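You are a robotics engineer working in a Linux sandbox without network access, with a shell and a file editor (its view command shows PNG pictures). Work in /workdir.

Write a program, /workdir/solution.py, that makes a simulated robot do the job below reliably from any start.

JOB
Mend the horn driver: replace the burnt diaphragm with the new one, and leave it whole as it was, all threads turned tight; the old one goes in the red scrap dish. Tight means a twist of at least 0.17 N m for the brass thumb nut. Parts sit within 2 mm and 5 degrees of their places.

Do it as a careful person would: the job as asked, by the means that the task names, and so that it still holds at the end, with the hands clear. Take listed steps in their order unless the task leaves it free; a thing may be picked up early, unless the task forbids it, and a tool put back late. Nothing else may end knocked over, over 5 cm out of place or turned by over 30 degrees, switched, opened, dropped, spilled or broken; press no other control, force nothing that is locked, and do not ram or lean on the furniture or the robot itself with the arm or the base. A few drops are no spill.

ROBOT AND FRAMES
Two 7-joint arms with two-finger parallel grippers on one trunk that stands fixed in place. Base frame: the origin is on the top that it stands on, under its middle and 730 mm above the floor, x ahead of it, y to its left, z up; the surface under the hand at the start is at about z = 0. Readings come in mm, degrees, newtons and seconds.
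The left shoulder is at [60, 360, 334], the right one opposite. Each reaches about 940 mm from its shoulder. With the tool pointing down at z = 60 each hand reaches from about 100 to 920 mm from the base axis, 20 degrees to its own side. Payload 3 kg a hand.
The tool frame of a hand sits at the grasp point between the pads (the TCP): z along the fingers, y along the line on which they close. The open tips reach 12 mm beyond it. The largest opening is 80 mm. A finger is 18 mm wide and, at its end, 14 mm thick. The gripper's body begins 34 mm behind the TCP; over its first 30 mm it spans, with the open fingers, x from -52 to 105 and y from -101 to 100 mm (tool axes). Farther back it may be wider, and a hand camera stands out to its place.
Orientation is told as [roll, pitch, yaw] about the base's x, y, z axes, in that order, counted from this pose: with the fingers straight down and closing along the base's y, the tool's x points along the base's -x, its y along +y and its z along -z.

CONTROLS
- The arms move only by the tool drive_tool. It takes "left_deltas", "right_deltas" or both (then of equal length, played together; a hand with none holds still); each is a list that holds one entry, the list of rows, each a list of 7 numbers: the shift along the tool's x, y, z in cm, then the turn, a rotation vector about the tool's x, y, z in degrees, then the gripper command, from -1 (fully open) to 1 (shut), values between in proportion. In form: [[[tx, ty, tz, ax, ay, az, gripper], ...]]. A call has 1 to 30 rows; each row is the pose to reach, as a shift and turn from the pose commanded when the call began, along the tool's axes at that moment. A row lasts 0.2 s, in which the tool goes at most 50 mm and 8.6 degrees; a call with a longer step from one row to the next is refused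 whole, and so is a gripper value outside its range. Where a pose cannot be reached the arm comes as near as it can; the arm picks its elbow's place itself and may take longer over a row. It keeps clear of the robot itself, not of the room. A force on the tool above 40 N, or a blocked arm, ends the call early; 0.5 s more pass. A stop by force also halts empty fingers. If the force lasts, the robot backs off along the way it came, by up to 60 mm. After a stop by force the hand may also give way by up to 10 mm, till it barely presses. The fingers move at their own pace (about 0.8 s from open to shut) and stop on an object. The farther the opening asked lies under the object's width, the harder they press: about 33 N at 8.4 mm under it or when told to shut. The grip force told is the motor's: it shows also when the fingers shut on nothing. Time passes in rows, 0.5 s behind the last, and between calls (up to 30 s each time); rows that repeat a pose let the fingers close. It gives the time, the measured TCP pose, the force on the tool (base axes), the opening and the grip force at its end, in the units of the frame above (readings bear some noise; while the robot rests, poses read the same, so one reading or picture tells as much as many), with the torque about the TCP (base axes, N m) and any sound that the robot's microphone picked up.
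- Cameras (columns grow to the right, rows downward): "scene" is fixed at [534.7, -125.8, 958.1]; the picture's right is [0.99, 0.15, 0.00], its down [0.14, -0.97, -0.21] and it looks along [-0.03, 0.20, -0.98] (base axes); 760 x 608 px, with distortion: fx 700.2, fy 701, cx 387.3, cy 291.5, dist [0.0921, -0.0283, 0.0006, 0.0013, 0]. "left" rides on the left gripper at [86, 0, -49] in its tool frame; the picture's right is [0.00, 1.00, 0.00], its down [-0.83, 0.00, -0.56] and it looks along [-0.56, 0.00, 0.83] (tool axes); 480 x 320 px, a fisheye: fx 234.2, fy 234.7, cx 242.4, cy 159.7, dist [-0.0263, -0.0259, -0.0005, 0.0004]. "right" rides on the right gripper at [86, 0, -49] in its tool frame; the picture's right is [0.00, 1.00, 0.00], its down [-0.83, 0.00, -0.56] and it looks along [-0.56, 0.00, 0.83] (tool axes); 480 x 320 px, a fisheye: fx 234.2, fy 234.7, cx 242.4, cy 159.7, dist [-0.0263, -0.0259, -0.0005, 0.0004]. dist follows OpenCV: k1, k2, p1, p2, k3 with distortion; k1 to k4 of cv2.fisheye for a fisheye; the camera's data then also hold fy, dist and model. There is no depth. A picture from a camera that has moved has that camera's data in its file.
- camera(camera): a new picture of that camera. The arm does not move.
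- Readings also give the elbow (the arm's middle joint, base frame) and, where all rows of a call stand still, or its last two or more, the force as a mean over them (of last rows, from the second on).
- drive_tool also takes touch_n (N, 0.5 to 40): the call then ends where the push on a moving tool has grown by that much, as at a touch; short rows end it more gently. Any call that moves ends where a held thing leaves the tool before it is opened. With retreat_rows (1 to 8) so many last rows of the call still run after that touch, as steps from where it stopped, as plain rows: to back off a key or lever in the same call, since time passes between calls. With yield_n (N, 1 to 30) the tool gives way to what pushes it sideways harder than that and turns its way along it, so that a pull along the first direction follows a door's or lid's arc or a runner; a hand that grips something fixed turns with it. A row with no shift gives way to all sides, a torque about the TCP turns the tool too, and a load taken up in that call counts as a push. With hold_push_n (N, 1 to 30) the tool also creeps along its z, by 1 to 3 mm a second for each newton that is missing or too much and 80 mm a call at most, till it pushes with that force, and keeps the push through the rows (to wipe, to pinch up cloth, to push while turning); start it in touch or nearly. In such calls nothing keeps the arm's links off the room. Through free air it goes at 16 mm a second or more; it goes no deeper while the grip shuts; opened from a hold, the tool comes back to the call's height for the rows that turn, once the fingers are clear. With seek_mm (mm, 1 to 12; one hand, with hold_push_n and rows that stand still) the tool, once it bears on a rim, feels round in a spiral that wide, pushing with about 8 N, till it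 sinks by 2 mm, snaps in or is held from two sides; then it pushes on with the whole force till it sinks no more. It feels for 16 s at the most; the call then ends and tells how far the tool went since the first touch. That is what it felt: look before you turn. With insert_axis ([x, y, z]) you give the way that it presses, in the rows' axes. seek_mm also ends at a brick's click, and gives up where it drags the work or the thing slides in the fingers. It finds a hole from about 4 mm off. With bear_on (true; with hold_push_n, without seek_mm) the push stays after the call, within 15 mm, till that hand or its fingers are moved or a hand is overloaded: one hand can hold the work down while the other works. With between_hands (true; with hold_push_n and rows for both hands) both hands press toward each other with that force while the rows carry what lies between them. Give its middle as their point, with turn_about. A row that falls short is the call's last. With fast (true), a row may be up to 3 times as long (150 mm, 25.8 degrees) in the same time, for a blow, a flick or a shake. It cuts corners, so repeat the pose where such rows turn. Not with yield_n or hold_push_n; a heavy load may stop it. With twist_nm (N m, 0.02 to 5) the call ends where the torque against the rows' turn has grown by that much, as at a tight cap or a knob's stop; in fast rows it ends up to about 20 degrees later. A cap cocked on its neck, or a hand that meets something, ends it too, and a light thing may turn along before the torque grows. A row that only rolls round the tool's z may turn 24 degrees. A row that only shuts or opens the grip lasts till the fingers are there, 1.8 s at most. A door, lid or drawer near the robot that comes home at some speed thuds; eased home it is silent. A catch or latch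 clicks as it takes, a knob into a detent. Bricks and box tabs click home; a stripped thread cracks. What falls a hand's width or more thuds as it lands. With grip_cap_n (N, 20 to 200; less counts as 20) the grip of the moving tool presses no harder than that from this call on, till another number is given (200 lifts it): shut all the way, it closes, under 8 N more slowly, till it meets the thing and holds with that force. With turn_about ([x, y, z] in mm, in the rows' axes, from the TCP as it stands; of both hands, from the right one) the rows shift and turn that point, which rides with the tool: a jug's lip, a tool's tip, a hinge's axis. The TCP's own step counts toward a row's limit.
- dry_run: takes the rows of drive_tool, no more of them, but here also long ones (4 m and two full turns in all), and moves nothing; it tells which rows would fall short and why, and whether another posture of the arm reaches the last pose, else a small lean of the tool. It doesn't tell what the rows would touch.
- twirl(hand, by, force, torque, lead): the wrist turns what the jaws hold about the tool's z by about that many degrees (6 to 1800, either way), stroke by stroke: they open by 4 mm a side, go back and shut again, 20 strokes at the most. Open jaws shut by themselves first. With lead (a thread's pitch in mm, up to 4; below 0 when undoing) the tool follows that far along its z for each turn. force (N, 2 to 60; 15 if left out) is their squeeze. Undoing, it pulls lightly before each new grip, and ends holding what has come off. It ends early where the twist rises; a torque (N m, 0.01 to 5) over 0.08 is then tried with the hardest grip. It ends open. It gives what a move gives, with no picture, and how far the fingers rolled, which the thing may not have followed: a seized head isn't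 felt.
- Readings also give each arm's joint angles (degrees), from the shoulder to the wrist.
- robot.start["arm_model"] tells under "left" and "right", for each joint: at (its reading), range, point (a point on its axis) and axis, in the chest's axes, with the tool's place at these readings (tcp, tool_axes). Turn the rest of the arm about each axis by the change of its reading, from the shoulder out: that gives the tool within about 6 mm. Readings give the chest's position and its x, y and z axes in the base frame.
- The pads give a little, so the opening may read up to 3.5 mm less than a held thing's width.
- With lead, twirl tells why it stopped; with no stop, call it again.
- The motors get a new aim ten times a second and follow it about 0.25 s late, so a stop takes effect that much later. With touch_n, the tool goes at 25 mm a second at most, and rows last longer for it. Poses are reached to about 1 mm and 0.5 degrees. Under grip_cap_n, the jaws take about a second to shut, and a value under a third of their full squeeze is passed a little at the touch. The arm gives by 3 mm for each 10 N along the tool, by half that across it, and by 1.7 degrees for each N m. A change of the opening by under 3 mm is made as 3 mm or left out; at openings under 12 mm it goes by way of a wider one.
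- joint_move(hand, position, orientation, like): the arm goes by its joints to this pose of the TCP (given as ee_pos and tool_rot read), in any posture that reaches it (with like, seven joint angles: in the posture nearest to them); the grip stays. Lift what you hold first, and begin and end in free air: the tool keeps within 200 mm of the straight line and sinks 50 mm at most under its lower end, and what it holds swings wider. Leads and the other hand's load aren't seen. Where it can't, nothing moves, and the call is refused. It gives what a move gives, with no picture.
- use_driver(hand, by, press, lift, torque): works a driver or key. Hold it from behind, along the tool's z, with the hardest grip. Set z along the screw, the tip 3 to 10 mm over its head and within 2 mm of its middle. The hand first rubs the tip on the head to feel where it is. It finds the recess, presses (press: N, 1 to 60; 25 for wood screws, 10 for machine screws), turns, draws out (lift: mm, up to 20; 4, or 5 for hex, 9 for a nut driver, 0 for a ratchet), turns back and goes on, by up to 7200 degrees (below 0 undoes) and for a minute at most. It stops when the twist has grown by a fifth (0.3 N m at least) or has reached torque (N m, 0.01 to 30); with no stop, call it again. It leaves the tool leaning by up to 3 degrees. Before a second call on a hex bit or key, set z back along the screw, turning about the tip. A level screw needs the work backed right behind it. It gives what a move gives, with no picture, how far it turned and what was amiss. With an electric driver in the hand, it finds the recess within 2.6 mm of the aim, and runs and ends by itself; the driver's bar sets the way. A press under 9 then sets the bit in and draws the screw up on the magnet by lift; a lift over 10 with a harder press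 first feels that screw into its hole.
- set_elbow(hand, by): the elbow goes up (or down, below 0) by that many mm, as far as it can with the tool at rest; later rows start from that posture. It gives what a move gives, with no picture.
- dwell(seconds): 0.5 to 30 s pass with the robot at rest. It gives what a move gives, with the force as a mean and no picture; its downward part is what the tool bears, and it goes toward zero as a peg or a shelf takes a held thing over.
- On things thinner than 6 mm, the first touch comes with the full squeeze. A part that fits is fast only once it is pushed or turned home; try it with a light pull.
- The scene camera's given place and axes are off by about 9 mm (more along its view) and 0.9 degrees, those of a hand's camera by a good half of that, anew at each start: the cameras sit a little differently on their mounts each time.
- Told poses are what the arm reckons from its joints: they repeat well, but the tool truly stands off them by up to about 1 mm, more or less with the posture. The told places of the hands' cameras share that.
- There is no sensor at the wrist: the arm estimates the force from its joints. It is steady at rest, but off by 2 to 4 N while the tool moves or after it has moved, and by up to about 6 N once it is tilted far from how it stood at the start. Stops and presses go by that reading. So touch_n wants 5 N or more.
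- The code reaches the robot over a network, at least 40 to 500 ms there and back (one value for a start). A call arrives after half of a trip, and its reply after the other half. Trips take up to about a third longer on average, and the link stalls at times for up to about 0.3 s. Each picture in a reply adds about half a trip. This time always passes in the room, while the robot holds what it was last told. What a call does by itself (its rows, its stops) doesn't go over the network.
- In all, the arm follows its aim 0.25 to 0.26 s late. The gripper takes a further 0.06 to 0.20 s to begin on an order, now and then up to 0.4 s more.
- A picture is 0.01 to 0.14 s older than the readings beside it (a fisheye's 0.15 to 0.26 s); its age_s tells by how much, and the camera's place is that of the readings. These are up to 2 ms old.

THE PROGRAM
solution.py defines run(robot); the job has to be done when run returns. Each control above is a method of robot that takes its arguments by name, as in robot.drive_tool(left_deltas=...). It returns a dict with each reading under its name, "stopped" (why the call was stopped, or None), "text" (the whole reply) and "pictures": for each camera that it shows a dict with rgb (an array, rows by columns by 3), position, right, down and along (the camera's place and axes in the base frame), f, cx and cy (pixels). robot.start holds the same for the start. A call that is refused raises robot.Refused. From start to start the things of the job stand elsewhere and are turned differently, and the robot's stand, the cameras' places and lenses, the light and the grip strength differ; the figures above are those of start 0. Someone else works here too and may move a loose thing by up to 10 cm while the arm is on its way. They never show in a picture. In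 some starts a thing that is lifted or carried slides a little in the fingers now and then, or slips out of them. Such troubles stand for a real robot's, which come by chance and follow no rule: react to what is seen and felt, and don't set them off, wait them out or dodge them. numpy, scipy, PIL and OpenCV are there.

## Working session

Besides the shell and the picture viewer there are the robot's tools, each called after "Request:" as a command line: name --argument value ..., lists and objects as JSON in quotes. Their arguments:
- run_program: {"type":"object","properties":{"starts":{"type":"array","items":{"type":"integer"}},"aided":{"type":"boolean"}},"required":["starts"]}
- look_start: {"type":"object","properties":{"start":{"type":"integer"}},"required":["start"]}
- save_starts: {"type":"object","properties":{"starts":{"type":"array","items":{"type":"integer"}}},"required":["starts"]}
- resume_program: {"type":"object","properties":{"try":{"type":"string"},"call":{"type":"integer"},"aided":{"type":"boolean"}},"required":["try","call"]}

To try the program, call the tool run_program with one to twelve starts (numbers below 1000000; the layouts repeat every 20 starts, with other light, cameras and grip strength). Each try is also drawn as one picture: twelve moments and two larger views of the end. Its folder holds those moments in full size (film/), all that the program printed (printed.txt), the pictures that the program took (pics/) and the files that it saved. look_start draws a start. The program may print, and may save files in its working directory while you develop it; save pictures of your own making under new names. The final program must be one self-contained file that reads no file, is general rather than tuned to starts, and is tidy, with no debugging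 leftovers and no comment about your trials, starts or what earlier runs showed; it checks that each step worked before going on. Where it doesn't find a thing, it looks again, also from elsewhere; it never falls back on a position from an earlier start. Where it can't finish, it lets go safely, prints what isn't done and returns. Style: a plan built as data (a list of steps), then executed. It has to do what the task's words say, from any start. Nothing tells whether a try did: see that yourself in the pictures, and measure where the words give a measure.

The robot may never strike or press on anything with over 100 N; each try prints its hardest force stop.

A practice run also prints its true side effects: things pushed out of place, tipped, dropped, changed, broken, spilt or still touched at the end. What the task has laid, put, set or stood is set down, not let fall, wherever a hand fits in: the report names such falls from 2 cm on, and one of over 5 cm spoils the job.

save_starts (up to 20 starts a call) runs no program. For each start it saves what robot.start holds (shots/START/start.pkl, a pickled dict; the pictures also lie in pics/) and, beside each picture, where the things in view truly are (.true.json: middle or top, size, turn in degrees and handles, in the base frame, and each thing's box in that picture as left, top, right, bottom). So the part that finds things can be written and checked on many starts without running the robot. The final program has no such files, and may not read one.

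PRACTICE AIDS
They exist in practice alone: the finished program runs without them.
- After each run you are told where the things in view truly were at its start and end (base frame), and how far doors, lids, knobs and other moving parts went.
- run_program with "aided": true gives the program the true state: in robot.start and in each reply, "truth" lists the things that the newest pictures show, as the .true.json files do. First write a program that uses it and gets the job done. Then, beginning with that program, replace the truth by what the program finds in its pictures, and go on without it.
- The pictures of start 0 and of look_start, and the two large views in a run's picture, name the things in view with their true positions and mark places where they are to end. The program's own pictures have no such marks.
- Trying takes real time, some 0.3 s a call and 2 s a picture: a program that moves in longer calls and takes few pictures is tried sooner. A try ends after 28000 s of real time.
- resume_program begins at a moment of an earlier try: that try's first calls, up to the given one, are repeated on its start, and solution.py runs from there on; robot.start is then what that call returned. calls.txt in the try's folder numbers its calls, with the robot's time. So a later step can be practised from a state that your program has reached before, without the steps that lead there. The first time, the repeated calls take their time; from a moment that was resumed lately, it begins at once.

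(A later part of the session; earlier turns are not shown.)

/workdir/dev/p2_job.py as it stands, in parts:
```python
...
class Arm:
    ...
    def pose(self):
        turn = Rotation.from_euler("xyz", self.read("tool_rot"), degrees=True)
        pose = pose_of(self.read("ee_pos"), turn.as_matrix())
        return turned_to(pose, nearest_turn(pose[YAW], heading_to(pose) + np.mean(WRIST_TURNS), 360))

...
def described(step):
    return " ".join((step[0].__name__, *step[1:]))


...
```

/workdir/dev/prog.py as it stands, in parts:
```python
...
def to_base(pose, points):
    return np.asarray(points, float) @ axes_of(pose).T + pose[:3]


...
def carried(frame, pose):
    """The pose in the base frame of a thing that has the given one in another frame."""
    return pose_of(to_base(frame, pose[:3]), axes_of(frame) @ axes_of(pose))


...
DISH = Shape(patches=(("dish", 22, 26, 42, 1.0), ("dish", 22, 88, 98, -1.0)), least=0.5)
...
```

```bash
cd /workdir/dev; sed -n 420,900p p2_job.py
```

```text
            if pose is not None:
                break
        else:
            raise Trouble("the driver was not found")
        views = [self.look(pitched(shifted(upright(pose, z, heading_to(pose) + yaw), x=30), pitch))
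                 for yaw, z, pitch in CALIBRATION_VIEWS]
        fits = [(view, self.driver_in(view, pose, 50)) for view in views]
        fits = [(view, own) for view, own in fits if own is not None]
        if len(fits) < 3:
            raise Trouble("the driver could not be made out from enough sides")
        self.driver = calibrate(*zip(*fits))
        if support([view for view, _ in fits], WHOLE_DRIVER, self.driver) < SEEN:
            self.camera.mount = np.zeros(6)
            raise Trouble("the pictures of the driver do not agree")
        self.driver[YAW] = nearest_turn(self.driver[YAW], heading_to(self.driver), 180)
        self.tall = tall_things(views, self.driver)
        for part in self.parts.values():
            if not part.shiny:
                part.pose = shifted(self.driver, x=part.seat_x,
                                    z=COVER_TOP if part.kind is NUT else part.kind.seat_z)

    def driver_in(self, view, place, radius):
        """The whole driver as one picture shows it near the place, or None."""
        for spot in spots([view], MAGNET, place, radius, [place[Z]]) + [place]:
            pose = fit_turn([view], WHOLE_DRIVER, spot, 25, 15)
            if support([view], WHOLE_DRIVER, pose) > SEEN and abs(pose[Z]) < 30:
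                return pose
        return None

    def unscrew(self, nut):
        """Turn the nut off its thread and lift it."""
        views = self.find(nut)
        if not self.is_seated(nut):
            return
        self.reach_for(nut, views)
        start, sweep = heading_to(nut.pose) + WRIST_TURNS[0], np.ptp(WRIST_TURNS)
        top = self.seat_of(nut)[Z] + NUT.grip_z
        needed = int(np.ceil(360 * THREAD_TURNS / sweep))
        for count in range(1, needed + 5):
            rise = np.clip(top - self.arm.aim[Z], 0, THREAD_PITCH * sweep / 360)
            self.arm.stroke(start, sweep, rise, HARD_GRIP if count == 1 else LIGHT_GRIP)
            if not self.arm.holds(NUT):
                raise Trouble(f"the fingers lost the {nut.name}")
            if count >= needed:
                hand = self.arm.aim
                if self.arm.move(shifted(hand, z=6), step=1, touch_n=8):
                    self.held, self.hold = nut, upright((0, 0), -NUT.grip_z, 0)
                    self.move(shifted(hand, z=16), step=3)
                    return
                self.arm.move(hand)
        raise Trouble(f"the {nut.name} does not come off")

    def park(self, part):
        """Lay the part on the board."""
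        if self.held is not part:
            self.take(part, self.find(part))
        self.lay_aside()

    def scrap(self, part):
        """Lay the part in the scrap dish."""
        self.find_dish()
        if self.held is not part:
            views = self.find(part)
            if self.in_dish(part):
                return
            self.take(part, views)
        middle = shifted(self.dish, z=DISH_FLOOR)
        middle[YAW] = nearest_turn(middle[YAW], self.driver[YAW], 180)
        hand = self.roomiest(self.placings(middle, 30), 2 * part.kind.radius + 12)
        if coloured([self.look(raised(hand, CARRY_Z))], middle, "dish", 0, 0, 36) < 0.7:
            raise Trouble("the scrap dish is no longer where it was")
        self.set_down(hand)
        self.find(part)
        if not self.in_dish(part):
            raise Trouble(f"the {part.name} is not in the dish")

    def in_dish(self, part):
        inside = np.abs(to_local(self.dish, part.pose[:3])[:2]) < np.array(DISH_HALF) - 15
        return inside.all() and part.pose[Z] < DISH_RIM

    def seat(self, part):
        """Put the part in its place in the driver."""
        if self.held is part:
            self.lay_aside()
        views = self.find(part)
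        if self.is_seated(part):
            return
        self.take(part, views)
        self.find_driver()
        self.measure_slide()
        seat = self.seat_of(part)
        hand = self.placings(seat, 180)[0]
        above = hand + (0, 0, part.kind.entry_z - part.kind.seat_z + 4, 0, 0, 0)
        self.travel(above + (0, 0, 8, 0, 0, 0))
        if self.move(above, step=1.5, touch_n=6):
            self.arm.settle(above)
            self.move(hand - (0, 0, 4, 0, 0, 0), step=1.2, touch_n=6)
        if self.arm.pose[Z] > hand[Z] + 1.5:
            self.arm.seek()
            self.check_held()
        if self.arm.pose[Z] > hand[Z] + 2.5:
            raise Trouble(f"the {part.name} does not go into its place")
        self.release(seat)
        self.find(part)
        if not self.is_seated(part):
            raise Trouble(f"the {part.name} does not sit in its place")

    def tighten(self, nut):
        """Run the nut down its thread, then turn it with a hard grip till it bears the twist."""
        views = self.find(nut)
        if not self.is_seated(nut):
            self.seat(nut)
            views = self.find(nut)
        self.reach_for(nut, views)
        start, sweep = heading_to(nut.pose) + WRIST_TURNS[1], np.ptp(WRIST_TURNS)
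        bottom = self.driver[Z] + COVER_TOP + NUT.grip_z
        needed = int(np.ceil(360 * THREAD_TURNS / sweep))
        for count in range(1, needed + 4):
            sink = np.clip(self.arm.aim[Z] - bottom, 0, THREAD_PITCH * sweep / 360)
            self.arm.stroke(start, -sweep, -sink, LIGHT_GRIP)
            if not self.arm.holds(NUT):
                raise Trouble(f"the fingers lost the {nut.name}")
            if count >= needed and self.bears_twist():
                break
        else:
            raise Trouble(f"the {nut.name} does not get tight")
        nut.pose[Z] = self.driver[Z] + COVER_TOP
        self.find(nut)
        if not self.is_seated(nut) or nut.pose[Z] > self.driver[Z] + COVER_TOP + 2:
            raise Trouble(f"the {nut.name} is not down on the cover")

    def bears_twist(self):
        """Turn the nut hard, then twice measure the twist that falls away as the jaws open."""
        start = heading_to(self.arm.aim) + 30
        self.arm.stroke(start, -45, 0.0, HARD_GRIP, pace=4)
        twists = []
        for count in range(6):
            self.arm.stroke(start - 7 * count, -12, 0.0, HARD_GRIP, pace=3)
            loaded = self.arm.read("torque")[Z]
            self.arm.jaws(2 * NUT.radius + 10)
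            twists.append(loaded - self.arm.read("torque")[Z])
            if sum(twist > TIGHT_TWIST for twist in twists) == 2:
                return True
        return False

    def inspect(self, scrap):
        """See that the driver is whole and the scrap still in its dish, and lift the hand clear."""
        self.scrap(scrap)
        if support(self.find_driver(), WHOLE_DRIVER, self.driver) < SEEN:
            raise Trouble("the driver does not look whole")
        self.travel(upright(self.driver, SURVEY_Z, self.driver[YAW]))

    def recover(self):
        """After trouble: open the fingers unless they carry something, and go up."""
        self.arm.aim = self.arm.pose
        if self.held is None:
            self.arm.jaws(max(self.arm.asked_opening, self.arm.read("opening") + 12))
        self.rise()

    def let_go(self):
        """Leave the hand empty and clear of things."""
        try:
            self.recover()
            if self.held is not None:
                self.lay_aside()
        except (Trouble, self.robot.Refused):
            if self.held is not None:
                self.arm.move(upright(self.arm.aim, 10, self.arm.aim[YAW]), step=2, touch_n=6)
                self.release(self.arm.pose)


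PLAN = (
    (Job.survey,),
    (Job.unscrew, "near nut"), (Job.park, "near nut"),
    (Job.unscrew, "far nut"), (Job.park, "far nut"),
    (Job.park, "cover"),
    (Job.park, "felt pad"),
    (Job.scrap, "burnt diaphragm"),
    (Job.seat, "new diaphragm"),
    (Job.seat, "felt pad"),
    (Job.seat, "cover"),
    (Job.seat, "near nut"), (Job.tighten, "near nut"),
    (Job.seat, "far nut"), (Job.tighten, "far nut"),
    (Job.inspect, "burnt diaphragm"),
)
TRIES = 5


def described(step):
    return " ".join((step[0].__name__, *step[1:]))


def carry_out(job, step):
    """Do one step, trying again after trouble; tell whether it got done."""
    action, *names = step
    for attempt in range(TRIES):
        try:
            if attempt:
                job.recover()
            action(job, *(job.parts[name] for name in names))
            return True
        except (Trouble, job.robot.Refused) as trouble:
            print(f"{described(step)}: {trouble}")
    return False


def run(robot):
    job = Job(robot)
    for number, step in enumerate(PLAN):
        if not carry_out(job, step):
            job.let_go()
            print("Not done:", ", ".join(described(rest) for rest in PLAN[number:]))
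            return
    print("The horn driver is mended.")
```

```bash
cd /workdir/dev; cat mock.py
```

```text
"""Crude stand-in for the robot: checks program logic only."""
import numpy as np, cv2, sys, time, pickle
from scipy.spatial.transform import Rotation as Rot
DOWN=np.diag([-1.,1.,-1.])
def Rz(a): return Rot.from_euler('z',a,degrees=True).as_matrix()
WOOD=np.array([.3,.52,4.9])
def col(r,y,l):
    t=WOOD+[r,y,l]; c=np.exp([t[0],0,-t[1]]); return np.clip(c/c.mean()*np.exp(t[2])-5,0,255)
C=dict(wood=col(0,0,0),mat=col(-.35,-.2,-.37),brass=col(.14,.57,-.7),black=col(-.15,-.35,-1.15),base=col(-.15,-.35,-1.4),plate=col(-.14,-.26,-.25),felt=col(-.13,-.24,0),ring=col(.6,.14,-.45),
       burnt=col(.13,-.14,-1.8),dome=col(-.09,-.25,-.2),dish=col(.74,-.23,-.45),rim=col(.7,-.23,-.7),hole=col(0,0,-2.3),steel=col(-.14,-.26,0.1),paper=col(-.13,-.25,-.1),finger=col(-.15,-.35,-1.8),stand=col(.14,-.05,-.5))
def cyl(x,y,r,z0,z1,c): return ('c',x,y,r,z0,z1,C[c])
def box(x0,x1,y0,y1,z0,z1,c): return ('b',np.array([x0,y0,z0]),np.array([x1,y1,z1]),C[c])
class Body:
    def __init__(s,name,prims,p,R,r=0,h=0): s.name,s.prims,s.p,s.R,s.r,s.h=name,prims,np.array(p,float),R,r,h; s.turns=None
def hit(prim,o,d):
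    with np.errstate(all='ignore'):
        if prim[0]=='b':
            t0=(prim[1]-o)/d; t1=(prim[2]-o)/d; lo=np.minimum(t0,t1); a=lo.max(1); b=np.maximum(t0,t1).min(1); top=lo.argmax(1)==2
        else:
            _,x,y,r,z0,z1,_=prim; q=o[:2]-[x,y]; A=(d[:,:2]**2).sum(1); B=d[:,:2]@q; D=np.sqrt(B*B-A*(q@q-r*r))
            za,zb=(z0-o[2])/d[:,2],(z1-o[2])/d[:,2]; zl=np.minimum(za,zb); s0=(-B-D)/A
            a=np.maximum(s0,zl); b=np.minimum((-B+D)/A,np.maximum(za,zb)); top=zl>s0
        return np.where((a<b)&(a>0),a,np.inf),top
class Mock:
    class Refused(Exception): pass
    def __init__(s,seed=0,new=(563,27,9,0),dish=(575,158,45),events=()):
        s.rng=np.random.default_rng(seed); s.events=list(events); s.clock=0; s.calls=0; s.pics=0
        D=np.array([417,7,0.]); R=Rz(45); s.D,s.DR=D,R
        s.fixed=[Body('table',[box(-900,900,-230,900,-30,0,'mat')],D,R),
          Body('board',[box(-275,275,-115,105,0,9,'wood'),cyl(125,-50,19,9,16,'stand')],D,R),
          Body('driver',[box(-52,52,-52,52,9,17,'base'),cyl(0,0,48.1,17,50,'base'),cyl(0,0,48.1,50,54.8,'plate'),cyl(0,0,13.6,50,54.9,'hole')]+[cyl(x,y,2.75,17,17.5,'steel') for x in(-44,44) for y in(-44,44)]+[cyl(x,0,2.3,55,92,'steel') for x in(-39,39)],D,R),
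          Body('leaflet',[box(-200,200,0,3,0,300,'paper')],D+R@[60,180,0],R@Rot.from_euler('x',-28,degrees=True).as_matrix())]
        s.dish=Body('dish',[box(-47,47,-65,65,9,13,'dish'),box(-47.5,-42,-65,65,9,31,'rim'),box(42,47.5,-65,65,9,31,'rim'),box(-47,47,-65,-60,9,31,'rim'),box(-47,47,60,65,9,31,'rim')],[dish[0],dish[1],0],Rz(dish[2]))
        nut=[cyl(0,0,12.15,3,14,'brass'),cyl(0,0,7,0,3,'brass'),cyl(0,0,3.15,-.05,14.05,'hole')]
        dia=lambda c:[cyl(0,0,21.8,6,17,'ring'),cyl(0,0,13,0,6,'stand'),cyl(0,0,15.4,7,17.05,c)]
        s.parts={b.name:b for b in [Body('n0',nut,D+R@[-39,0,79],R,12.2,14),Body('n1',nut,D+R@[39,0,79],R,12.2,14),
          Body('cover',[cyl(0,0,26.8,0,24,'black'),box(-39,39,-8,8,0,24,'black')]+[cyl(x,0,8.85,0,24,'black') for x in(-39,39)]+[cyl(x,0,3.2,-.05,24.05,'hole') for x in(-39,39)],D+[0,0,55],R,26.8,24),
          Body('pad',[cyl(0,0,20.1,3.5,12,'felt'),cyl(0,0,15,0,4,'felt')],D+[0,0,63],R,20.1,12),Body('burnt',dia('burnt'),D+[0,0,49],R,22,17),
          Body('new',dia('dome'),new[:3],Rot.from_rotvec(R[:,0]*new[3],degrees=True).as_matrix(),22,17)]}
        for n in('n0','n1'): s.parts[n].turns=6.02
        s.p={'right':np.array([520,-200,310.]),'left':np.array([540,240,320.])}; s.R={k:DOWN.copy() for k in s.p}; s.open={k:80. for k in s.p}
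        s.held=None; s.force=0; s.tz=0; s.carry=0
        s.mount=s.rng.normal(0,1,6)*[2,1.5,7,.4,.4,.3]
        u,v=np.meshgrid(np.arange(480),np.arange(320)); x,y=(u-242.4)/234.2,(v-159.7)/234.7; r=np.hypot(x,y)+1e-9; s.k=[-0.0263,-0.0259,-0.0005,0.0004]
        th=np.linspace(0,1.45,500); a=np.interp(r,th*np.polyval(s.k[::-1]+[1],th**2),th); s.rays=np.stack([np.sin(a)*x/r,np.sin(a)*y/r,np.cos(a)],-1)
        s.start=s.reply(None)
    def reply(s,stopped):
        o=dict(stopped=stopped,clock=round(s.clock,1),text='',pictures={})
        for k in s.p:
            o.update({k+'_ee_pos':(s.p[k]+s.rng.normal(0,.1,3)).round(1).tolist(),k+'_tool_rot':Rot.from_matrix(s.R[k]@DOWN).as_euler('xyz',degrees=True).round(1).tolist(),k+'_opening':round(s.open[k],1),
                      k+'_finger_force':s.force,k+'_torque':[0,0,s.tz],k+'_wrist_force':[0,0,0],k+'_joint angles':[0]*7})
        return o
    def camera(s,camera):
        s.pics+=1
        if camera=='scene':
            A=Rot.from_matrix(np.array([[0.99,0.15,0],[0.14,-0.97,-0.21],[-0.03,0.2,-0.98]]).T).as_matrix(); e=np.array([534.7,-125.8,958.1]); u,v=np.meshgrid(np.arange(760),np.arange(608))
            rays=np.stack([(u-380)/700,(v-300)/700,1+0*u],-1); pic=dict(f=700,fy=700,cx=380,cy=300,dist=[0]*5,model='radial'); te,tA=e+5,A; fingers=[]
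        else:
            R=s.R['right']; A=R@Rot.from_matrix(np.array([[0,1,0],[-.83,0,-.56],[-.56,0,.83]]).T).as_matrix(); e=s.p['right']+R@[86,0,-49]; rays=s.rays
            pic=dict(f=234.2,fy=234.7,cx=242.4,cy=159.7,dist=s.k,model='fisheye'); te,tA=e+A@s.mount[:3],A@Rot.from_rotvec(s.mount[3:],degrees=True).as_matrix()
            w=s.open['right']/2; fingers=[Body('f',[box(-9,9,w,w+14,-40,8.9,'finger'),box(-9,9,-w-14,-w,-40,8.9,'finger')],s.p['right'],R)]
        d=rays.reshape(-1,3)@tA.T; d/=np.linalg.norm(d,axis=1)[:,None]; best=np.full(len(d),np.inf); im=np.tile(col(.35,.1,-.3),(len(d),1))
        for b in s.fixed+[s.dish]+list(s.parts.values())+fingers:
            rad=110 if b.name in('driver','dish','f') else 60 if b.r else 1e5; c=b.p-te; n=np.linalg.norm(c)
            idx=np.flatnonzero(d@c/n>np.sqrt(1-rad**2/n**2)) if n>rad else np.arange(len(d))
            o=(te-b.p)@b.R; dl=d[idx]@b.R
            for prim in b.prims:
                t,top=hit(prim,o,dl); m=t<best[idx]; best[idx[m]]=t[m]; im[idx[m]]=prim[-1]*np.where(top[m],1,.8)[:,None]
        im=cv2.GaussianBlur(im.reshape(rays.shape).astype(np.float32),(0,0),.8)+s.rng.normal(0,1.5,rays.shape)
        pic.update(rgb=np.clip(im,0,255).astype(np.uint8),position=e,right=A[:,0],down=A[:,1],along=A[:,2])
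        return dict(stopped=None,pictures={camera:pic},text='')
    def floor(s,b,seek=False):
        q=(b.p-s.D)@s.DR; tol=4 if seek else 1.2
        if b.name[0]=='n' and b.name!='new':
            for x in(-39,39):
                e=np.hypot(q[0]-x,q[1])
                if e<tol: return 85,s.D+s.DR@[x,0,0]
                if e<12: return 92,None
        elif np.hypot(*q[:2])<30:
            z,entry=dict(cover=(55,92),pad=(63,66),new=(49,55),burnt=(49,55))[b.name]
            return (z,s.D) if np.hypot(*q[:2])<tol else (entry,None)
        if (np.abs(((b.p-s.dish.p)@s.dish.R)[:2])<[40,58]).all(): return 13,None
        return (9 if abs(q[0])<275 and abs(q[1]+5)<110 else 0),None
    def drive_tool(s,left_deltas=None,right_deltas=None,**kw):
        k='left' if left_deltas else 'right'; rows=np.array((left_deltas or right_deltas)[0],float); s.calls+=1
        assert 1<=len(rows)<=30 and np.abs(rows[:,6]).max()<=1
        p0,R0=s.p[k].copy(),s.R[k].copy(); prev=np.zeros(7); stopped=None
        for row in rows:
            st=np.abs(row-prev); roll=st[3:5].max()<1e-3 and st[:2].max()<1e-3
            if np.linalg.norm(st[:3])>5 or np.linalg.norm(st[3:6])>(24 if roll else 8.6): raise s.Refused('step %s'%st)
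            prev=row
        s.clock+=.7
        for row in rows:
            s.clock+=.2; p=p0+R0@row[:3]*10; R=R0@Rot.from_rotvec(row[3:6],degrees=True).as_matrix(); want=40*(1-row[6]); b=s.held
            dy=Rot.from_matrix(R@s.R[k].T).as_rotvec(degrees=True)[2]; moved=np.linalg.norm(p-s.p[k])
            if k=='left': s.p[k],s.R[k],s.open[k]=p,R,want; continue
            if b is not None and b.turns is not None:
                if p[2]>s.p[k][2]+.5 and 'touch_n' in kw: stopped='touch'; break
                b.turns=min(6.06,b.turns-dy/360); b.p[2]=85-min(6,b.turns); s.tz=.35 if b.turns>6.05 and dy<0 else s.tz
                if b.turns<0: b.turns=None; s.rel=(R.T@(b.p-p),R.T@b.R)
            elif b is not None:
                old=b.p.copy(); b.p=p+R@s.rel[0]; b.R=R@s.rel[1]; z,c=s.floor(b,'seek_mm' in kw)
                if 'seek_mm' in kw and c is not None: p=p+np.r_[c[:2],z]-b.p; b.p=np.r_[c[:2],z]; s.p[k]=p; stopped='sank'; break
                if b.p[2]<z-.3 and b.p[2]<old[2]-1e-3:
                    if 'touch_n' not in kw: print('   !! crash',b.name)
                    p=p+[0,0,z-b.p[2]]; b.p[2]=z; s.p[k],s.R[k]=p,R; stopped='touch'; break
                if c is not None and abs(b.p[2]-z)<1 and z==85 and dy<-1: b.turns=0.
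                s.carry+=moved
            s.p[k],s.R[k]=p,R
            for e in s.events[:]:
                if e(s): s.events.remove(e)
            if b is not None and s.held is None: s.open[k]=want; stopped='left the tool'; break
            if b is not None and want>2*b.r:
                s.held=None; s.tz=0; s.force=0
                if b.turns is None:
                    z,c=s.floor(b)
                    if b.p[2]-z>3: print('   !! fell',b.name,b.p[2]-z)
                    b.p[2]=z
                    if c is not None: b.p[:2]=c[:2]; b.turns=0. if z==85 else None
            if s.held is None:
                s.open[k]=want; s.force=20 if want<1 else 0
                for c in sorted(s.parts.values(),key=lambda c:-c.p[2]):
                    q=R.T@(c.p+c.R@[0,0,c.h]-p)
                    if np.hypot(*q[:2])<6 and -12<q[2]<8 and want<2*c.r:
                        s.held=c; s.open[k]=2*c.r-.3 if c.name!='pad' else want+3; s.force=20; s.carry=0
                        if c.turns is None: c.p=c.p-R[:,1]*q[1]
                        s.rel=(R.T@(c.p-p),R.T@c.R); break
        return s.reply(stopped)
    def report(s):
        print('clock %.0f calls %d pics %d'%(s.clock,s.calls,s.pics),{n:(((b.p-s.D)@s.DR).round(1).tolist(),b.turns) for n,b in s.parts.items()})
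def drop(name,after,to,skip=0):
    st=dict(n=skip,last=None)
    def e(s):
        b=s.held
        if b is not None and b.name==name and b.turns is None and s.carry>after:
            if st['n']: st['n']-=1; s.carry=-1e9; return False
            s.held=None; s.force=0; b.p=b.p+[*to,0]; b.R=Rz(s.rng.uniform(0,360)); b.p[2]=s.floor(b)[0]; print('   EVENT drop',name,((b.p-s.D)@s.DR).round()); return True
    return e
def slide(name,mm,skip=0):
    st=dict(n=skip)
    def e(s):
        if s.held is not None and s.held.name==name and s.held.turns is None and s.carry>60:
            if st['n']: st['n']-=1; s.carry=-1e9; return False
            s.rel=(s.rel[0]+[0,0,mm],s.rel[1]); print('   EVENT slide',name); return True
    return e
def shove(name,by,within,t0=0):
    def e(s):
        b=s.dish if name=='dish' else s.parts[name]
        if s.clock>t0 and s.held is not b and np.linalg.norm(s.p['right']-b.p)<within:
            b.p=b.p+[*by,0]
            if name!='dish': b.R=np.eye(3); b.p[2]=s.floor(b)[0]
            print('   EVENT shove',name,((b.p-s.D)@s.DR).round()); return True
    return e
if __name__=='__main__':
    import prog
    case=sys.argv[1]
    m={'a':lambda:Mock(0),'b':lambda:Mock(1,new=(633-3,47+3,5.7,31),dish=(492,151,77),events=[slide('new',5),slide('n0',5,1)]),
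       'c':lambda:Mock(2,new=(541,60,10,0),events=[drop('n0',200,(10,-30)),drop('cover',200,(0,-20),1),drop('new',120,(20,-70)),shove('pad',(30,-80),70,300),shove('dish',(-60,30),170)])}[case]()
    t=time.time(); prog.run(m); m.report(); print('real',time.time()-t)
```

```bash
cd /workdir/dev; sed -i 's/-12<q\[2\]<8/-11<q[2]<12/' mock.py; cat p1_vision.py p2_job.py > prog.py; (OMP_NUM_THREADS=1 timeout 550 python3 mock.py a > /tmp/a.txt 2>&1 &  OMP_NUM_THREADS=1 timeout 550 python3 mock.py b > /tmp/b.txt 2>&1; wait); cat /tmp/a.txt /tmp/b.txt
```

```text
park cover: the fingers did not get hold of the cover
   !! fell pad 119.10002596963315
park felt pad: the fingers did not get hold of the felt pad
park felt pad: the felt pad was not found
   !! fell new 111.23129124814807
park felt pad: the felt pad was not found
park felt pad: the felt pad was not found
park felt pad: the felt pad was not found
Not done: park felt pad, scrap burnt diaphragm, seat new diaphragm, seat felt pad, seat cover, seat near nut, tighten near nut, seat far nut, tighten far nut, inspect burnt diaphragm
clock 1050 calls 320 pics 225 {'n0': ([-225.2, -62.1, 9.0], None), 'n1': ([-224.7, 25.0, 9.0], None), 'cover': ([-134.8, 19.9, 9.0], None), 'pad': ([30.1, -0.0, 9.0], None), 'burnt': ([0.0, 0.0, 49.0], None), 'new': ([-504.2, 53.5, 0.0], None)}
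real 252.85679364204407
park cover: the fingers did not get hold of the cover
   !! fell pad 119.20002593567045
park felt pad: the felt pad was not found
park felt pad: the felt pad was not found
park felt pad: the felt pad was not found
park felt pad: the felt pad is no longer where it was
park felt pad: the felt pad is no longer where it was
Not done: park felt pad, scrap burnt diaphragm, seat new diaphragm, seat felt pad, seat cover, seat near nut, tighten near nut, seat far nut, tighten far nut, inspect burnt diaphragm
clock 752 calls 234 pics 144 {'n0': ([-224.9, -62.5, 9.0], None), 'n1': ([-224.7, 25.4, 9.0], None), 'cover': ([-135.1, 20.0, 9.0], None), 'pad': ([30.1, 0.1, 9.0], None), 'burnt': ([0.0, 0.0, 49.0], None), 'new': ([181.0, -120.2, 5.7], None)}
real 171.69883918762207
```

```bash
cd /workdir/dev; sed -i 's/key=lambda c:-c.p\[2\])/key=lambda c:-c.p[2]-c.h)/' mock.py; (OMP_NUM_THREADS=1 timeout 550 python3 mock.py a > /tmp/a.txt 2>&1 &  OMP_NUM_THREADS=1 timeout 550 python3 mock.py b > /tmp/b.txt 2>&1; wait); cat /tmp/a.txt /tmp/b.txt; cat base.py; cat e4.py
```

```text
The horn driver is mended.
clock 773 calls 272 pics 89 {'n0': ([-39.0, -0.0, 79.0], 6.06), 'n1': ([39.0, 0.0, 79.0], 6.06), 'cover': ([0.0, 0.0, 55.0], None), 'pad': ([0.0, 0.0, 63.0], None), 'burnt': ([218.6, -4.8, 13.0], None), 'new': ([0.0, 0.0, 49.0], None)}
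real 39.81655263900757
   EVENT slide new
   EVENT slide n0
The horn driver is mended.
clock 787 calls 275 pics 91 {'n0': ([-39.0, -0.0, 79.0], 6.06), 'n1': ([39.0, 0.0, 79.0], 6.06), 'cover': ([0.0, 0.0, 55.0], None), 'pad': ([0.0, 0.0, 63.0], None), 'burnt': ([155.7, 48.7, 13.0], None), 'new': ([0.0, 0.0, 49.0], None)}
real 40.848989963531494
import numpy as np, cv2, pickle, time, os
from scipy.spatial.transform import Rotation as Rot
DOWN=np.diag([-1.,1.,-1.])
T0=time.time()
LOG=open('log.txt','w')
def log(*a): print(*a,file=LOG,flush=True)
def rot(r,p,y): return Rot.from_euler('xyz',[r,p,y],degrees=True).as_matrix()@DOWN
class Arm:
    def __init__(s,robot,side):
        s.r=robot; s.side=side; s.last=robot.start
        if 'right_opening' not in s.last: s.last=robot.dwell(seconds=0.5)
        s.grip=-1 if s.opening>78 else (1 if s.last[side+'_finger_force']>5 else 1-s.opening/40)
        s.sync()
    def sync(s): s.cp,s.cR=s.pos,s.R
    @property
    def pos(s): return np.array(s.last[s.side+'_ee_pos'],float)
    @property
    def R(s): return rot(*s.last[s.side+'_tool_rot'])
    @property
    def yaw(s): return s.last[s.side+'_tool_rot'][2]
    @property
    def opening(s): return s.last[s.side+'_opening']
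    def show(s,tag):
        l=s.last;h=s.side
        log(tag,'t',l['clock'],'rt',round(time.time()-T0),l[h+'_ee_pos'],'err',np.round(s.pos-s.cp,1),l[h+'_tool_rot'],'F',l[h+'_wrist_force'],'T',l[h+'_torque'],'op',l[h+'_opening'],l[h+'_finger_force'],'j7',l[h+'_joint angles'][-1],l['stopped'] or '',l.get('sound',''))
    def rows(s,rows,**kw):
        rows=[list(map(float,x)) for x in rows]
        s.last=s.r.drive_tool(**{s.side+'_deltas':[rows]},**kw)
        s.grip=rows[-1][6]
        if s.last['stopped'] or 'hold_push_n' in kw or 'yield_n' in kw: s.sync()
        else:
            s.cp=s.cp+s.cR@np.array(rows[-1][:3])*10; s.cR=s.cR@Rot.from_rotvec(rows[-1][3:6],degrees=True).as_matrix()
        return s.last
    def jaws(s,opening,**kw):
        return s.rows([[0]*6+[float(np.clip(1-opening/40,-1,1))]],**kw)
    def go(s,p=None,R=None,opening=None,step=30.,turn=8.,hold=0,**kw):
        if opening is not None: s.grip=float(np.clip(1-opening/40,-1,1))
        p=s.cp if p is None else np.array(p,float)
        R=s.cR if R is None else (rot(0,0,R) if np.isscalar(R) else R)
        while True:
            d=s.cR.T@(p-s.cp); w=Rot.from_matrix(s.cR.T@R).as_rotvec(degrees=True)
            n=max(1,int(np.ceil(max(np.linalg.norm(d)/step,np.linalg.norm(w)/turn))))
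            m=min(n,30-hold)
            rows=[[*(d*k/n/10),*(w*k/n),s.grip] for k in range(1,m+1)]
            rows+= [rows[-1]]*hold
            s.rows(rows,**kw)
            if m==n or s.last['stopped']: return s.last
    def roll(s,deg,dz=0,step=23.5,**kw):
        n=int(np.ceil(abs(deg)/step))
        return s.rows([[0,0,dz*k/n/10,0,0,deg*k/n,s.grip] for k in range(1,n+1)],**kw)
    def call(s,name,**kw):
        s.last=getattr(s.r,name)(**kw)
        if name!='dwell': s.sync()
        return s.last
SAVED=[]
def snap(arm,tag,cam=None):
    cam=cam or arm.side
    r=arm.r.camera(camera=cam)
    SAVED.append(dict(tag=tag,cam=cam,pic=r['pictures'][cam],truth=r.get('truth'),read={k:v for k,v in arm.last.items() if k not in('pictures','truth','text')}))
    pickle.dump(SAVED,open('snaps.pkl','wb'))
    return r
def truth(r,names=('diaph','nut','cover','pad','felt','dish')):
    for t in r.get('truth',[]):
        if any(n in t['name'] for n in names) and 'centre' in t: log('    T',t['name'],t['centre'],t.get('size'),t.get('yaw'),t.get('tilt'),t.get('foot_top_z'))
def tfind(r,name,near):
    c=[np.array(t['centre']) for t in r['truth'] if name in t['name'] and 'centre' in t]
    return min(c,key=lambda p:np.linalg.norm(p[:2]-near[:2]))
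U=np.array([.7071,.7071,0]); V=np.array([-.7071,.7071,0]); Z=np.array([0,0,1.])
def tget(r,name,near=None):
    c=[t for t in r['truth'] if name in t['name'] and 'centre' in t]
    if near is None: return c[0]
    return min(c,key=lambda t:np.linalg.norm(np.array(t['centre'][:2])-near[:2]))
def cen(r,name,near=None): return np.array(tget(r,name,near)['centre'])
def at(p,z): return np.array([p[0],p[1],z])
def view(A,p,top,tag,yaw=45,h=55,ahead=30,**kw):
    d=np.array([np.cos(np.radians(yaw)),np.sin(np.radians(yaw)),0])
    A.go(at(p,top+h)+ahead*d,yaw,hold=1,**kw); return snap(A,tag)
def down(A,z,tag,f=6):
    A.go(at(A.cp,z+4),step=8); A.go(at(A.cp,z-4),step=1,touch_n=f); A.show(tag+' down exp %.1f'%z)
def stroke(A,deg,dz,first=False):
    rows=[]
    n=int(np.ceil(abs(deg)/23.5))
    if not first:
        rows+=[[0,0,0,0,0,0,0.15]]+[[0,0,0,0,0,-deg*k/n,0.15] for k in range(1,n+1)]+[[0,0,0,0,0,-deg,1]]
    a0=0 if first else -deg
    rows+=[[0,0,dz*k/n/10,0,0,a0+deg*k/n,1] for k in range(1,n+1)]
    A.rows(rows,grip_cap_n=22)
def unscrew(A,c,tag):
    A.go(at(c,130),45,38,hold=1)
    c=cen(snap(A,tag+' above'),'nut',c)
    A.go(at(c,93.5),45,36,step=15,hold=1); snap(A,tag+' at')
    A.roll(95); A.jaws(0,grip_cap_n=22)
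    for i in range(12):
        stroke(A,-280,-280/360,i==0); A.show('turn')
        if i>=7:
            A.go(A.cp+[0,0,3],step=3,hold=2); A.show('pull')
            if A.last['right_wrist_force'][2]>-4: break
            A.go(A.cp-[0,0,3])
    A.go(A.cp+[0,0,14],step=7); A.show('lift')
    A.roll(185); snap(A,tag+' held')
def seat(A,name,goal,z,tag,lift):
    r=snap(A,tag+' held over'); c=cen(r,name,A.pos); off=c-A.pos; log(tag,'offset',off,tget(r,name,A.pos))
    A.go(at(goal-off,z+lift+4),hold=1); snap(A,tag+' over')
    A.go(at(A.cp,z+lift-3),step=1,touch_n=6); A.show(tag+' enter')
    if not A.last['stopped']:
        A.go(at(A.cp,z-3),step=1.5,touch_n=7); A.show(tag+' seat exp %.1f'%z)
    truth(snap(A,tag+' seated'),[name])
    if A.pos[2]>z+1.5:
        A.rows([[0]*6+[A.grip]]*2,hold_push_n=8,seek_mm=4); A.show(tag+' seek'); log(A.last['text'].split('\n')[-3:])
        truth(snap(A,tag+' seated2'),[name])
def run(robot):
    L=Arm(robot,'left'); A=Arm(robot,'right')
    L.go([L.pos[0],L.pos[1],420]); L.go([520,480,420])
    A.go([417,7,220],45,hold=1); snap(A,'cal0'); snap(A,'scene','scene')
    A.go([417+25,7+25,150],45,hold=1); snap(A,'cal1')
    A.go([417-25,7+25,150],135,hold=1); snap(A,'cal2')
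    A.go([417-25,7-25,150],225,hold=1); snap(A,'cal3')
    A.go([417,7,170],135); A.go([417,7,170],45)
    A.go([417+25,7-25,150],-45,hold=1); snap(A,'cal4')
    A.go([417,7,150],rot(0,-25,45),hold=1); snap(A,'cal5')
    A.go([417+50,7+50,140],rot(0,20,45),hold=1); snap(A,'cal6')
    M=np.array([417,7,0.])
    parks=dict(n0=M-225*U-70*V,n1=M-225*U+50*V,cover=M-135*U+35*V,pad=M-135*U-60*V)
    for k,c in (('n0',M-39*U),('n1',M+39*U)):
        unscrew(A,c,k)
        A.go(at(parks[k],125),45); down(A,23.5,k)
        A.jaws(40); A.go(at(parks[k],70),hold=1); snap(A,k+' parked')
        A.go(at(parks[k],140))
    A.go(at(M,140),45,75,hold=1); M=cen(snap(A,'nonuts'),'cover')
    A.go(at(M,76),45,step=15,hold=1); snap(A,'cover at'); A.jaws(0,grip_cap_n=25); A.show('cover')
    A.go(A.cp+[0,0,50],step=5,touch_n=15); snap(A,'cover held')
    A.go(at(parks['cover'],125),45); down(A,30,'cover')
    A.jaws(75); A.go(at(A.cp,140))
    c=cen(view(A,M,75,'pad view'),'pad')
    A.go(at(c,115),45,60); A.go(at(c,79),step=12,hold=1); snap(A,'pad at'); A.jaws(0,grip_cap_n=20); A.show('pad')
    A.go(at(c,125),step=8); truth(snap(A,'pad held'),['pad','burnt'])
    A.go(at(parks['pad'],125),45); down(A,25,'pad')
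    A.jaws(60); A.go(at(A.cp,70),hold=1); snap(A,'pad parked'); A.go(at(A.cp,140))
    c=cen(view(A,M,75,'burnt view'),'burnt')
    A.go(at(c,115),45,62); A.go(at(c,68.5),step=12,hold=1); snap(A,'burnt at'); A.jaws(0,grip_cap_n=20); A.show('burnt')
    A.go(at(c,80),step=2,touch_n=20); A.show('burnt lift'); A.go(at(c,125),step=10); r=snap(A,'burnt held'); truth(r,['burnt'])
    A.go([540,130,150],hold=1); t=tget(snap(A,'dish view'),'dish'); c=np.array(t['centre'])
    y=(t['yaw']-45+90)%180-90+45
    A.go(at(c,110),y,hold=1); t=tget(snap(A,'dish view2'),'dish'); c=np.array(t['centre'])
    A.go(at(c,70),y); down(A,32.5,'burnt'); A.jaws(56); A.go(at(c,130),hold=1); truth(snap(A,'dish after'),['burnt','dish'])
    A.go(at(A.cp,140),45,66)
    view(A,M,75,'empty view'); view(A,M,75,'empty view2',yaw=-45,ahead=40); A.go(at(A.cp,150),45)
    A.go([600,40,160],hold=1); c=cen(snap(A,'new far'),'new dia')
    view(A,c,30,'new v1',h=65); view(A,c,30,'new v2',yaw=-45,h=65); A.go(at(A.cp,130),45); r=view(A,c,30,'new v3',yaw=135,h=65,ahead=10)
    t=tget(r,'new dia'); c=np.array(t['centre']); log(t)
    tilt=t['tilt'] if t['tilt']>4 else 0
    R=Rot.from_rotvec(U*tilt,degrees=True).as_matrix()@rot(0,0,135); n=-R[:,2]
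    A.go(c+n*55,R,hold=1); r=snap(A,'new v4'); t=tget(r,'new dia'); log(t)
    if np.linalg.norm(c-t['centre'])>3: log('MOVED'); c=np.array(t['centre']); A.go(c+n*55,R,hold=1)
    A.go(c+n*25,R,step=10); A.go(c+n*11.5,R,step=2,touch_n=6,hold=1); A.show('new at'); snap(A,'new at')
    A.jaws(0,grip_cap_n=20); A.show('new grip'); A.go(A.cp+[0,0,40],step=8); truth(snap(A,'new held'),['new'])
    A.go(at(A.cp,125),135); A.go(at(M,125),45,hold=1); M=cen(snap(A,'new held2'),'magnet')
    seat(A,'new dia',M,69,'new',6)
    A.jaws(60); A.go(at(A.cp,125),step=12); truth(view(A,M,75,'new in'),['new'])
    for k,name,top,zg,op,zs,lift in (('pad','pad',21,25,60,79,3),('cover','cover',33,30,75,76,37)):
        A.go(at(parks[k],140),45,op); t=tget(view(A,parks[k],top,k+' view back'),name); c=np.array(t['centre'])
        A.go(at(c,70),t['yaw'] if k=='cover' else 45); A.go(at(c,zg),step=12,hold=1); snap(A,k+' at back'); A.jaws(0,grip_cap_n=20); A.show(k+' regrip')
        A.go(at(c,130),step=15); A.go(at(M,130),45,hold=1)
        seat(A,name,M,zs,k,lift)
        A.jaws(op); A.go(at(A.cp,130),step=12); r=view(A,M,75,k+' in'); truth(r,[name]); M=cen(r,'magnet')
    for k,s in (('n0',M-39*U),('n1',M+39*U)):
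        A.go(at(A.cp,140));A.go(at(parks[k],140),45,42); c=cen(view(A,parks[k],23,k+' view back'),'nut',parks[k])
        A.go(at(c,60),45); A.go(at(c,23.5),step=12,hold=1); snap(A,k+' at back'); A.jaws(0,grip_cap_n=22); A.show(k+' regrip')
        A.go(at(c,125),step=15); A.go(at(s,125),45,hold=1)
        seat(A,'nut',s,99.5,k,7)
        A.roll(-185)
        for i in range(6):
            stroke(A,280,280/360,i==0); A.show('turn')
        truth(snap(A,k+' run down'),['nut'])
        for i in range(3):
            A.call('twirl',hand='right',by=900,force=22,lead=1.0,torque=0.25); A.show('twirl'); log(A.last['text'].split('\n')[-4:])
            if A.last['stopped']: break
        A.grip=1-A.opening/40
        truth(snap(A,k+' tight'),['nut'])
        A.go(at(A.cp,135),step=10)
        j=A.last['right_joint angles'][-1]
        if j<-60: A.roll(100)
        A.go(None,45)
    view(A,M,93,'end')
```

```bash
cd /workdir/dev; cat > rec.py <<'EOF'


# ======== development recorder (not part of the program)
import pickle as _pickle, time as _time, sys as _sys, traceback as _tb
_LOG = open('log.txt', 'w'); _T0 = _time.time()
def _log(*a): print(*a, file=_LOG, flush=True)
def _r(p): return None if p is None else np.round(np.asarray(p, float), 1).tolist()
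class _Rec:
    def __init__(s, robot):
        s.r = robot; s.start = robot.start; s.Refused = robot.Refused; s.n = 0; s.k = 0; s.last = robot.start; s.truth = robot.start.get('truth') or []
        if 'right_opening' not in s.start: s.start = s.last = robot.dwell(seconds=0.5)
        s.f = open('snaps.pk', 'wb'); s.job = None
    def who(s):
        f = _sys._getframe(2); names = []
        while f and f.f_code.co_name not in ('carry_out', 'run', '_run0'):
            if f.f_code.co_name not in ('<genexpr>', '<listcomp>', 'drive', 'call', 'wrapped'): names.append(f.f_code.co_name)
            f = f.f_back
        return '>'.join(names[::-1])
    def drive_tool(s, **kw):
        s.n += 1; h = 'left' if 'left_deltas' in kw else 'right'; w = s.who()
        try: l = s.last = s.r.drive_tool(**kw)
        except s.Refused as e:
            _log(s.n, w, 'REFUSED', e); raise
        rows = kw[h + '_deltas'][0]
        _log(s.n, 't', l['clock'], w, len(rows), {k: v for k, v in kw.items() if 'deltas' not in k} or '', l[h + '_ee_pos'], l[h + '_tool_rot'], 'F', l[h + '_wrist_force'], 'T', l[h + '_torque'], 'op', l[h + '_opening'], l[h + '_finger_force'], 'j7', l[h + '_joint angles'][-1], ('STOP ' + str(l['stopped'])) if l['stopped'] else '', ('SOUND ' + str(l['sound'])) if l.get('sound') else '')
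        return l
    def camera(s, **kw):
        s.n += 1; w = s.who(); r = s.r.camera(**kw); s.truth = r.get('truth') or []
        j = s.job
        _pickle.dump(dict(k=s.k, call=s.n, tag=w, cam=kw['camera'], pic=r['pictures'][kw['camera']], truth=r.get('truth'), read={k: v for k, v in s.last.items() if k not in ('pictures', 'truth', 'text')},
                          mount=None if j is None else j.camera.mount.copy(), driver=None if j is None or j.driver is None else j.driver.copy(),
                          held=None if j is None or j.held is None else (j.held.name, j.hold.copy()), parts=None if j is None else {n: None if p.pose is None else p.pose.copy() for n, p in j.parts.items()}), s.f); s.f.flush()
        _log(s.n, 'PIC', s.k, w); s.k += 1
        return r
    def __getattr__(s, name):
        def call(**kw):
            s.n += 1; l = s.last = getattr(s.r, name)(**kw)
            _log(s.n, 't', l.get('clock'), name, kw, l.get('right_ee_pos'), 'F', l.get('right_wrist_force'), 'T', l.get('right_torque'), 'op', l.get('right_opening'), l.get('stopped'))
            return l
        return call
_NAMES = {'near nut': 'thumb nut', 'far nut': 'thumb nut', 'cover': 'driver cover', 'felt pad': 'felt pad', 'burnt diaphragm': 'burnt dia', 'new diaphragm': 'new dia'}
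def _true(job, name, near):
    c = [t for t in job.robot.truth if name in t['name'] and 'centre' in t]
    if not c or near is None: return None
    return min(c, key=lambda t: np.linalg.norm(np.array(t['centre'][:2]) - near[:2]))
def _cmp(job, part, pose, tag):
    t = _true(job, _NAMES[part.name], pose)
    mid = to_base(pose, (0, 0, part.kind.height / 2))
    _log('   ', tag, part.name, _r(pose), *(('| err', _r(mid - t['centre']), 'true', t['centre'], 'yaw', t.get('yaw'), 'tilt', t.get('tilt')) if t else ()))
def _wrap(name, after):
    old = getattr(Job, name)
    def wrapped(self, *a, **k):
        self.robot.job = self
        out = old(self, *a, **k)
        try: after(self, *a)
        except Exception: _log(_tb.format_exc())
        return out
    wrapped.__name__ = name
    setattr(Job, name, wrapped)
def _drv(job, *a):
    t = _true(job, 'magnet', job.driver); _log('    DRIVER', _r(job.driver), t and (t['centre'], t.get('yaw')), 'mount', _r(job.camera.mount))
def _dish(job):
    t = _true(job, 'dish', job.dish); _log('    DISH', _r(job.dish), t and (t['centre'], t.get('yaw')))
_wrap('find', lambda j, p, *a: _cmp(j, p, p.pose, 'FOUND'))
_wrap('reach_for', lambda j, p, *a: _cmp(j, p, p.pose, 'REACHED'))
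_wrap('measure_slide', lambda j: (_log('    HOLD', _r(j.hold)), _cmp(j, j.held, carried(j.arm.pose, j.hold), 'HELD')))
_wrap('find_driver', _drv); _wrap('find_dish', _dish); _wrap('snap', lambda j: None)
_carry0 = carry_out
def carry_out(job, step):
    job.robot.job = job
    _log('=====', described(step), 'real', round(_time.time() - _T0))
    ok = _carry0(job, step)
    if step[0].__name__ == 'survey' and ok: _drv(job)
    return ok
_print0 = print
def print(*a, **k):
    _print0(*a, **k)
    if 'file' not in k: _print0('!!!!!', *a, file=_LOG, flush=True)
_run0 = run
def run(robot):
    try: _run0(_Rec(robot))
    except Exception: _log(_tb.format_exc()); raise
EOF
cat p1_vision.py p2_job.py rec.py > ../solution.py; mkdir -p /tmp/mk; cd /tmp/mk; cp /workdir/solution.py prog.py; cp /workdir/dev/mock.py .; OMP_NUM_THREADS=1 timeout 550 python3 mock.py c; head -30 log.txt; grep -c . log.txt; grep -n Traceback log.txt | head
```

```text
   EVENT drop n0 [-216.  -83.    9.]
park near nut: the near nut slipped out of the fingers
   EVENT shove dish [197.  59.   0.]
scrap burnt diaphragm: the scrap dish is no longer where it was
   EVENT drop new [  66. -101.    9.]
seat new diaphragm: the new diaphragm slipped out of the fingers
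   EVENT shove pad [-171. -140.    0.]
seat felt pad: the felt pad is no longer where it was
   EVENT drop cover [-59.  10.   9.]
seat cover: the cover slipped out of the fingers
The horn driver is mended.
clock 903 calls 327 pics 110 {'n0': ([-39.0, -0.0, 79.0], 6.06), 'n1': ([39.0, 0.0, 79.0], 6.06), 'cover': ([0.0, 0.0, 55.0], None), 'pad': ([0.0, 0.0, 63.0], None), 'burnt': ([198.0, 58.8, 13.0], None), 'new': ([0.0, 0.0, 49.0], None)}
real 50.834479570388794
===== survey real 0
1 t 1.7 survey>move 5  [540.0, 240.1, 419.9] [0.0, 0.0, 0.0] F [0, 0, 0] T [0, 0, 0] op 80.0 0 j7 0  
2 t 4.4 survey>move 10  [520.1, 479.9, 420.0] [0.0, 0.0, 0.0] F [0, 0, 0] T [0, 0, 0] op 80.0 0 j7 0  
3 t 5.3 survey>jaws 1  [519.9, -199.9, 310.2] [0.0, 0.0, 0.0] F [0, 0, 0] T [0, 0, 0] op 80.0 0 j7 0  
4 t 6.4 survey>move>move 2  [520.1, -200.0, 310.1] [0.0, 0.0, 0.0] F [0, 0, 0] T [0, 0, 0] op 80.0 0 j7 0  
5 PIC 0 survey
6 t 8.9 survey>look>travel>move>move 9  [421.0, -11.1, 290.2] [0.0, 0.0, 44.0] F [0, 0, 0] T [0, 0, 0] op 80.0 0 j7 0  
7 PIC 1 survey>look>snap
8 t 10.4 survey>look>travel>move>move 4  [439.2, 22.9, 219.9] [0.0, 0.0, 45.3] F [0, 0, 0] T [0, 0, 0] op 80.0 0 j7 0  
9 PIC 2 survey>look>snap
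10 t 13.7 survey>look>travel>move>move 13  [439.2, -19.4, 160.1] [0.0, 0.0, -44.7] F [0, 0, 0] T [0, 0, 0] op 80.0 0 j7 0  
11 PIC 3 survey>look>snap
12 t 17.0 survey>look>travel>move>move 13  [439.2, 23.1, 140.0] [0.0, 0.0, 45.3] F [0, 0, 0] T [0, 0, 0] op 80.0 0 j7 0  
13 PIC 4 survey>look>snap
14 t 18.5 survey>look>travel>move>move 4  [439.1, 22.9, 150.0] [0.0, -20.0, 45.3] F [0, 0, 0] T [0, 0, 0] op 80.0 0 j7 0  
15 PIC 5 survey>look>snap
16 t 22.2 survey>look>travel>move>move 15  [396.6, 22.7, 149.9] [-0.0, 0.0, 135.3] F [0, 0, 0] T [0, 0, 0] op 80.0 0 j7 0  
17 PIC 6 survey>look>snap
    DRIVER [417.0, 7.0, 0.0, 45.0, 0.0, 0.0] None mount [0.4, -0.7, -2.8, -1.0, 0.7, 0.4]
===== unscrew near nut real 6
18 t 23.9 unscrew>find>search>views_of>look>travel>move>move 5  [360.6, -12.8, 135.0] [-0.0, 0.0, 165.0] F [0, 0, 0] T [0, 0, 0] op 80.0 0 j7 0  
19 PIC 7 unscrew>find>search>views_of>look>snap
20 t 28.0 unscrew>find>search>views_of>look>travel>move>move 17  [410.7, 0.6, 134.9] [-0.0, -0.0, 45.0] F [0, 0, 0] T [0, 0, 0] op 80.0 0 j7 0  
21 PIC 8 unscrew>find>search>views_of>look>snap
    FOUND near nut [389.4, -20.6, 79.0, 45.0, 0.0, 0.0]
22 t 28.9 unscrew>reach_for>jaws 1  [410.5, 0.5, 134.9] [-0.0, -0.0, 45.0] F [0, 0, 0] T [0, 0, 0] op 40.4 0 j7 0  
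23 t 30.2 unscrew>reach_for>travel>move>move 3  [389.3, -20.8, 135.1] [-0.0, -0.0, 45.0] F [0, 0, 0] T [0, 0, 0] op 40.4 0 j7 0  
24 t 31.7 unscrew>reach_for>travel>move>move 4 {'touch_n': 10} [389.5, -20.5, 120.9] [-0.0, -0.0, 45.0] F [0, 0, 0] T [0, 0, 0] op 40.4 0 j7 0  
25 PIC 9 unscrew>reach_for>snap
26 t 33.8 unscrew>reach_for>move>move 7 {'touch_n': 8} [389.5, -20.6, 99.0] [-0.0, -0.0, 45.0] F [0, 0, 0] T [0, 0, 0] op 40.4 0 j7 0  
519
```

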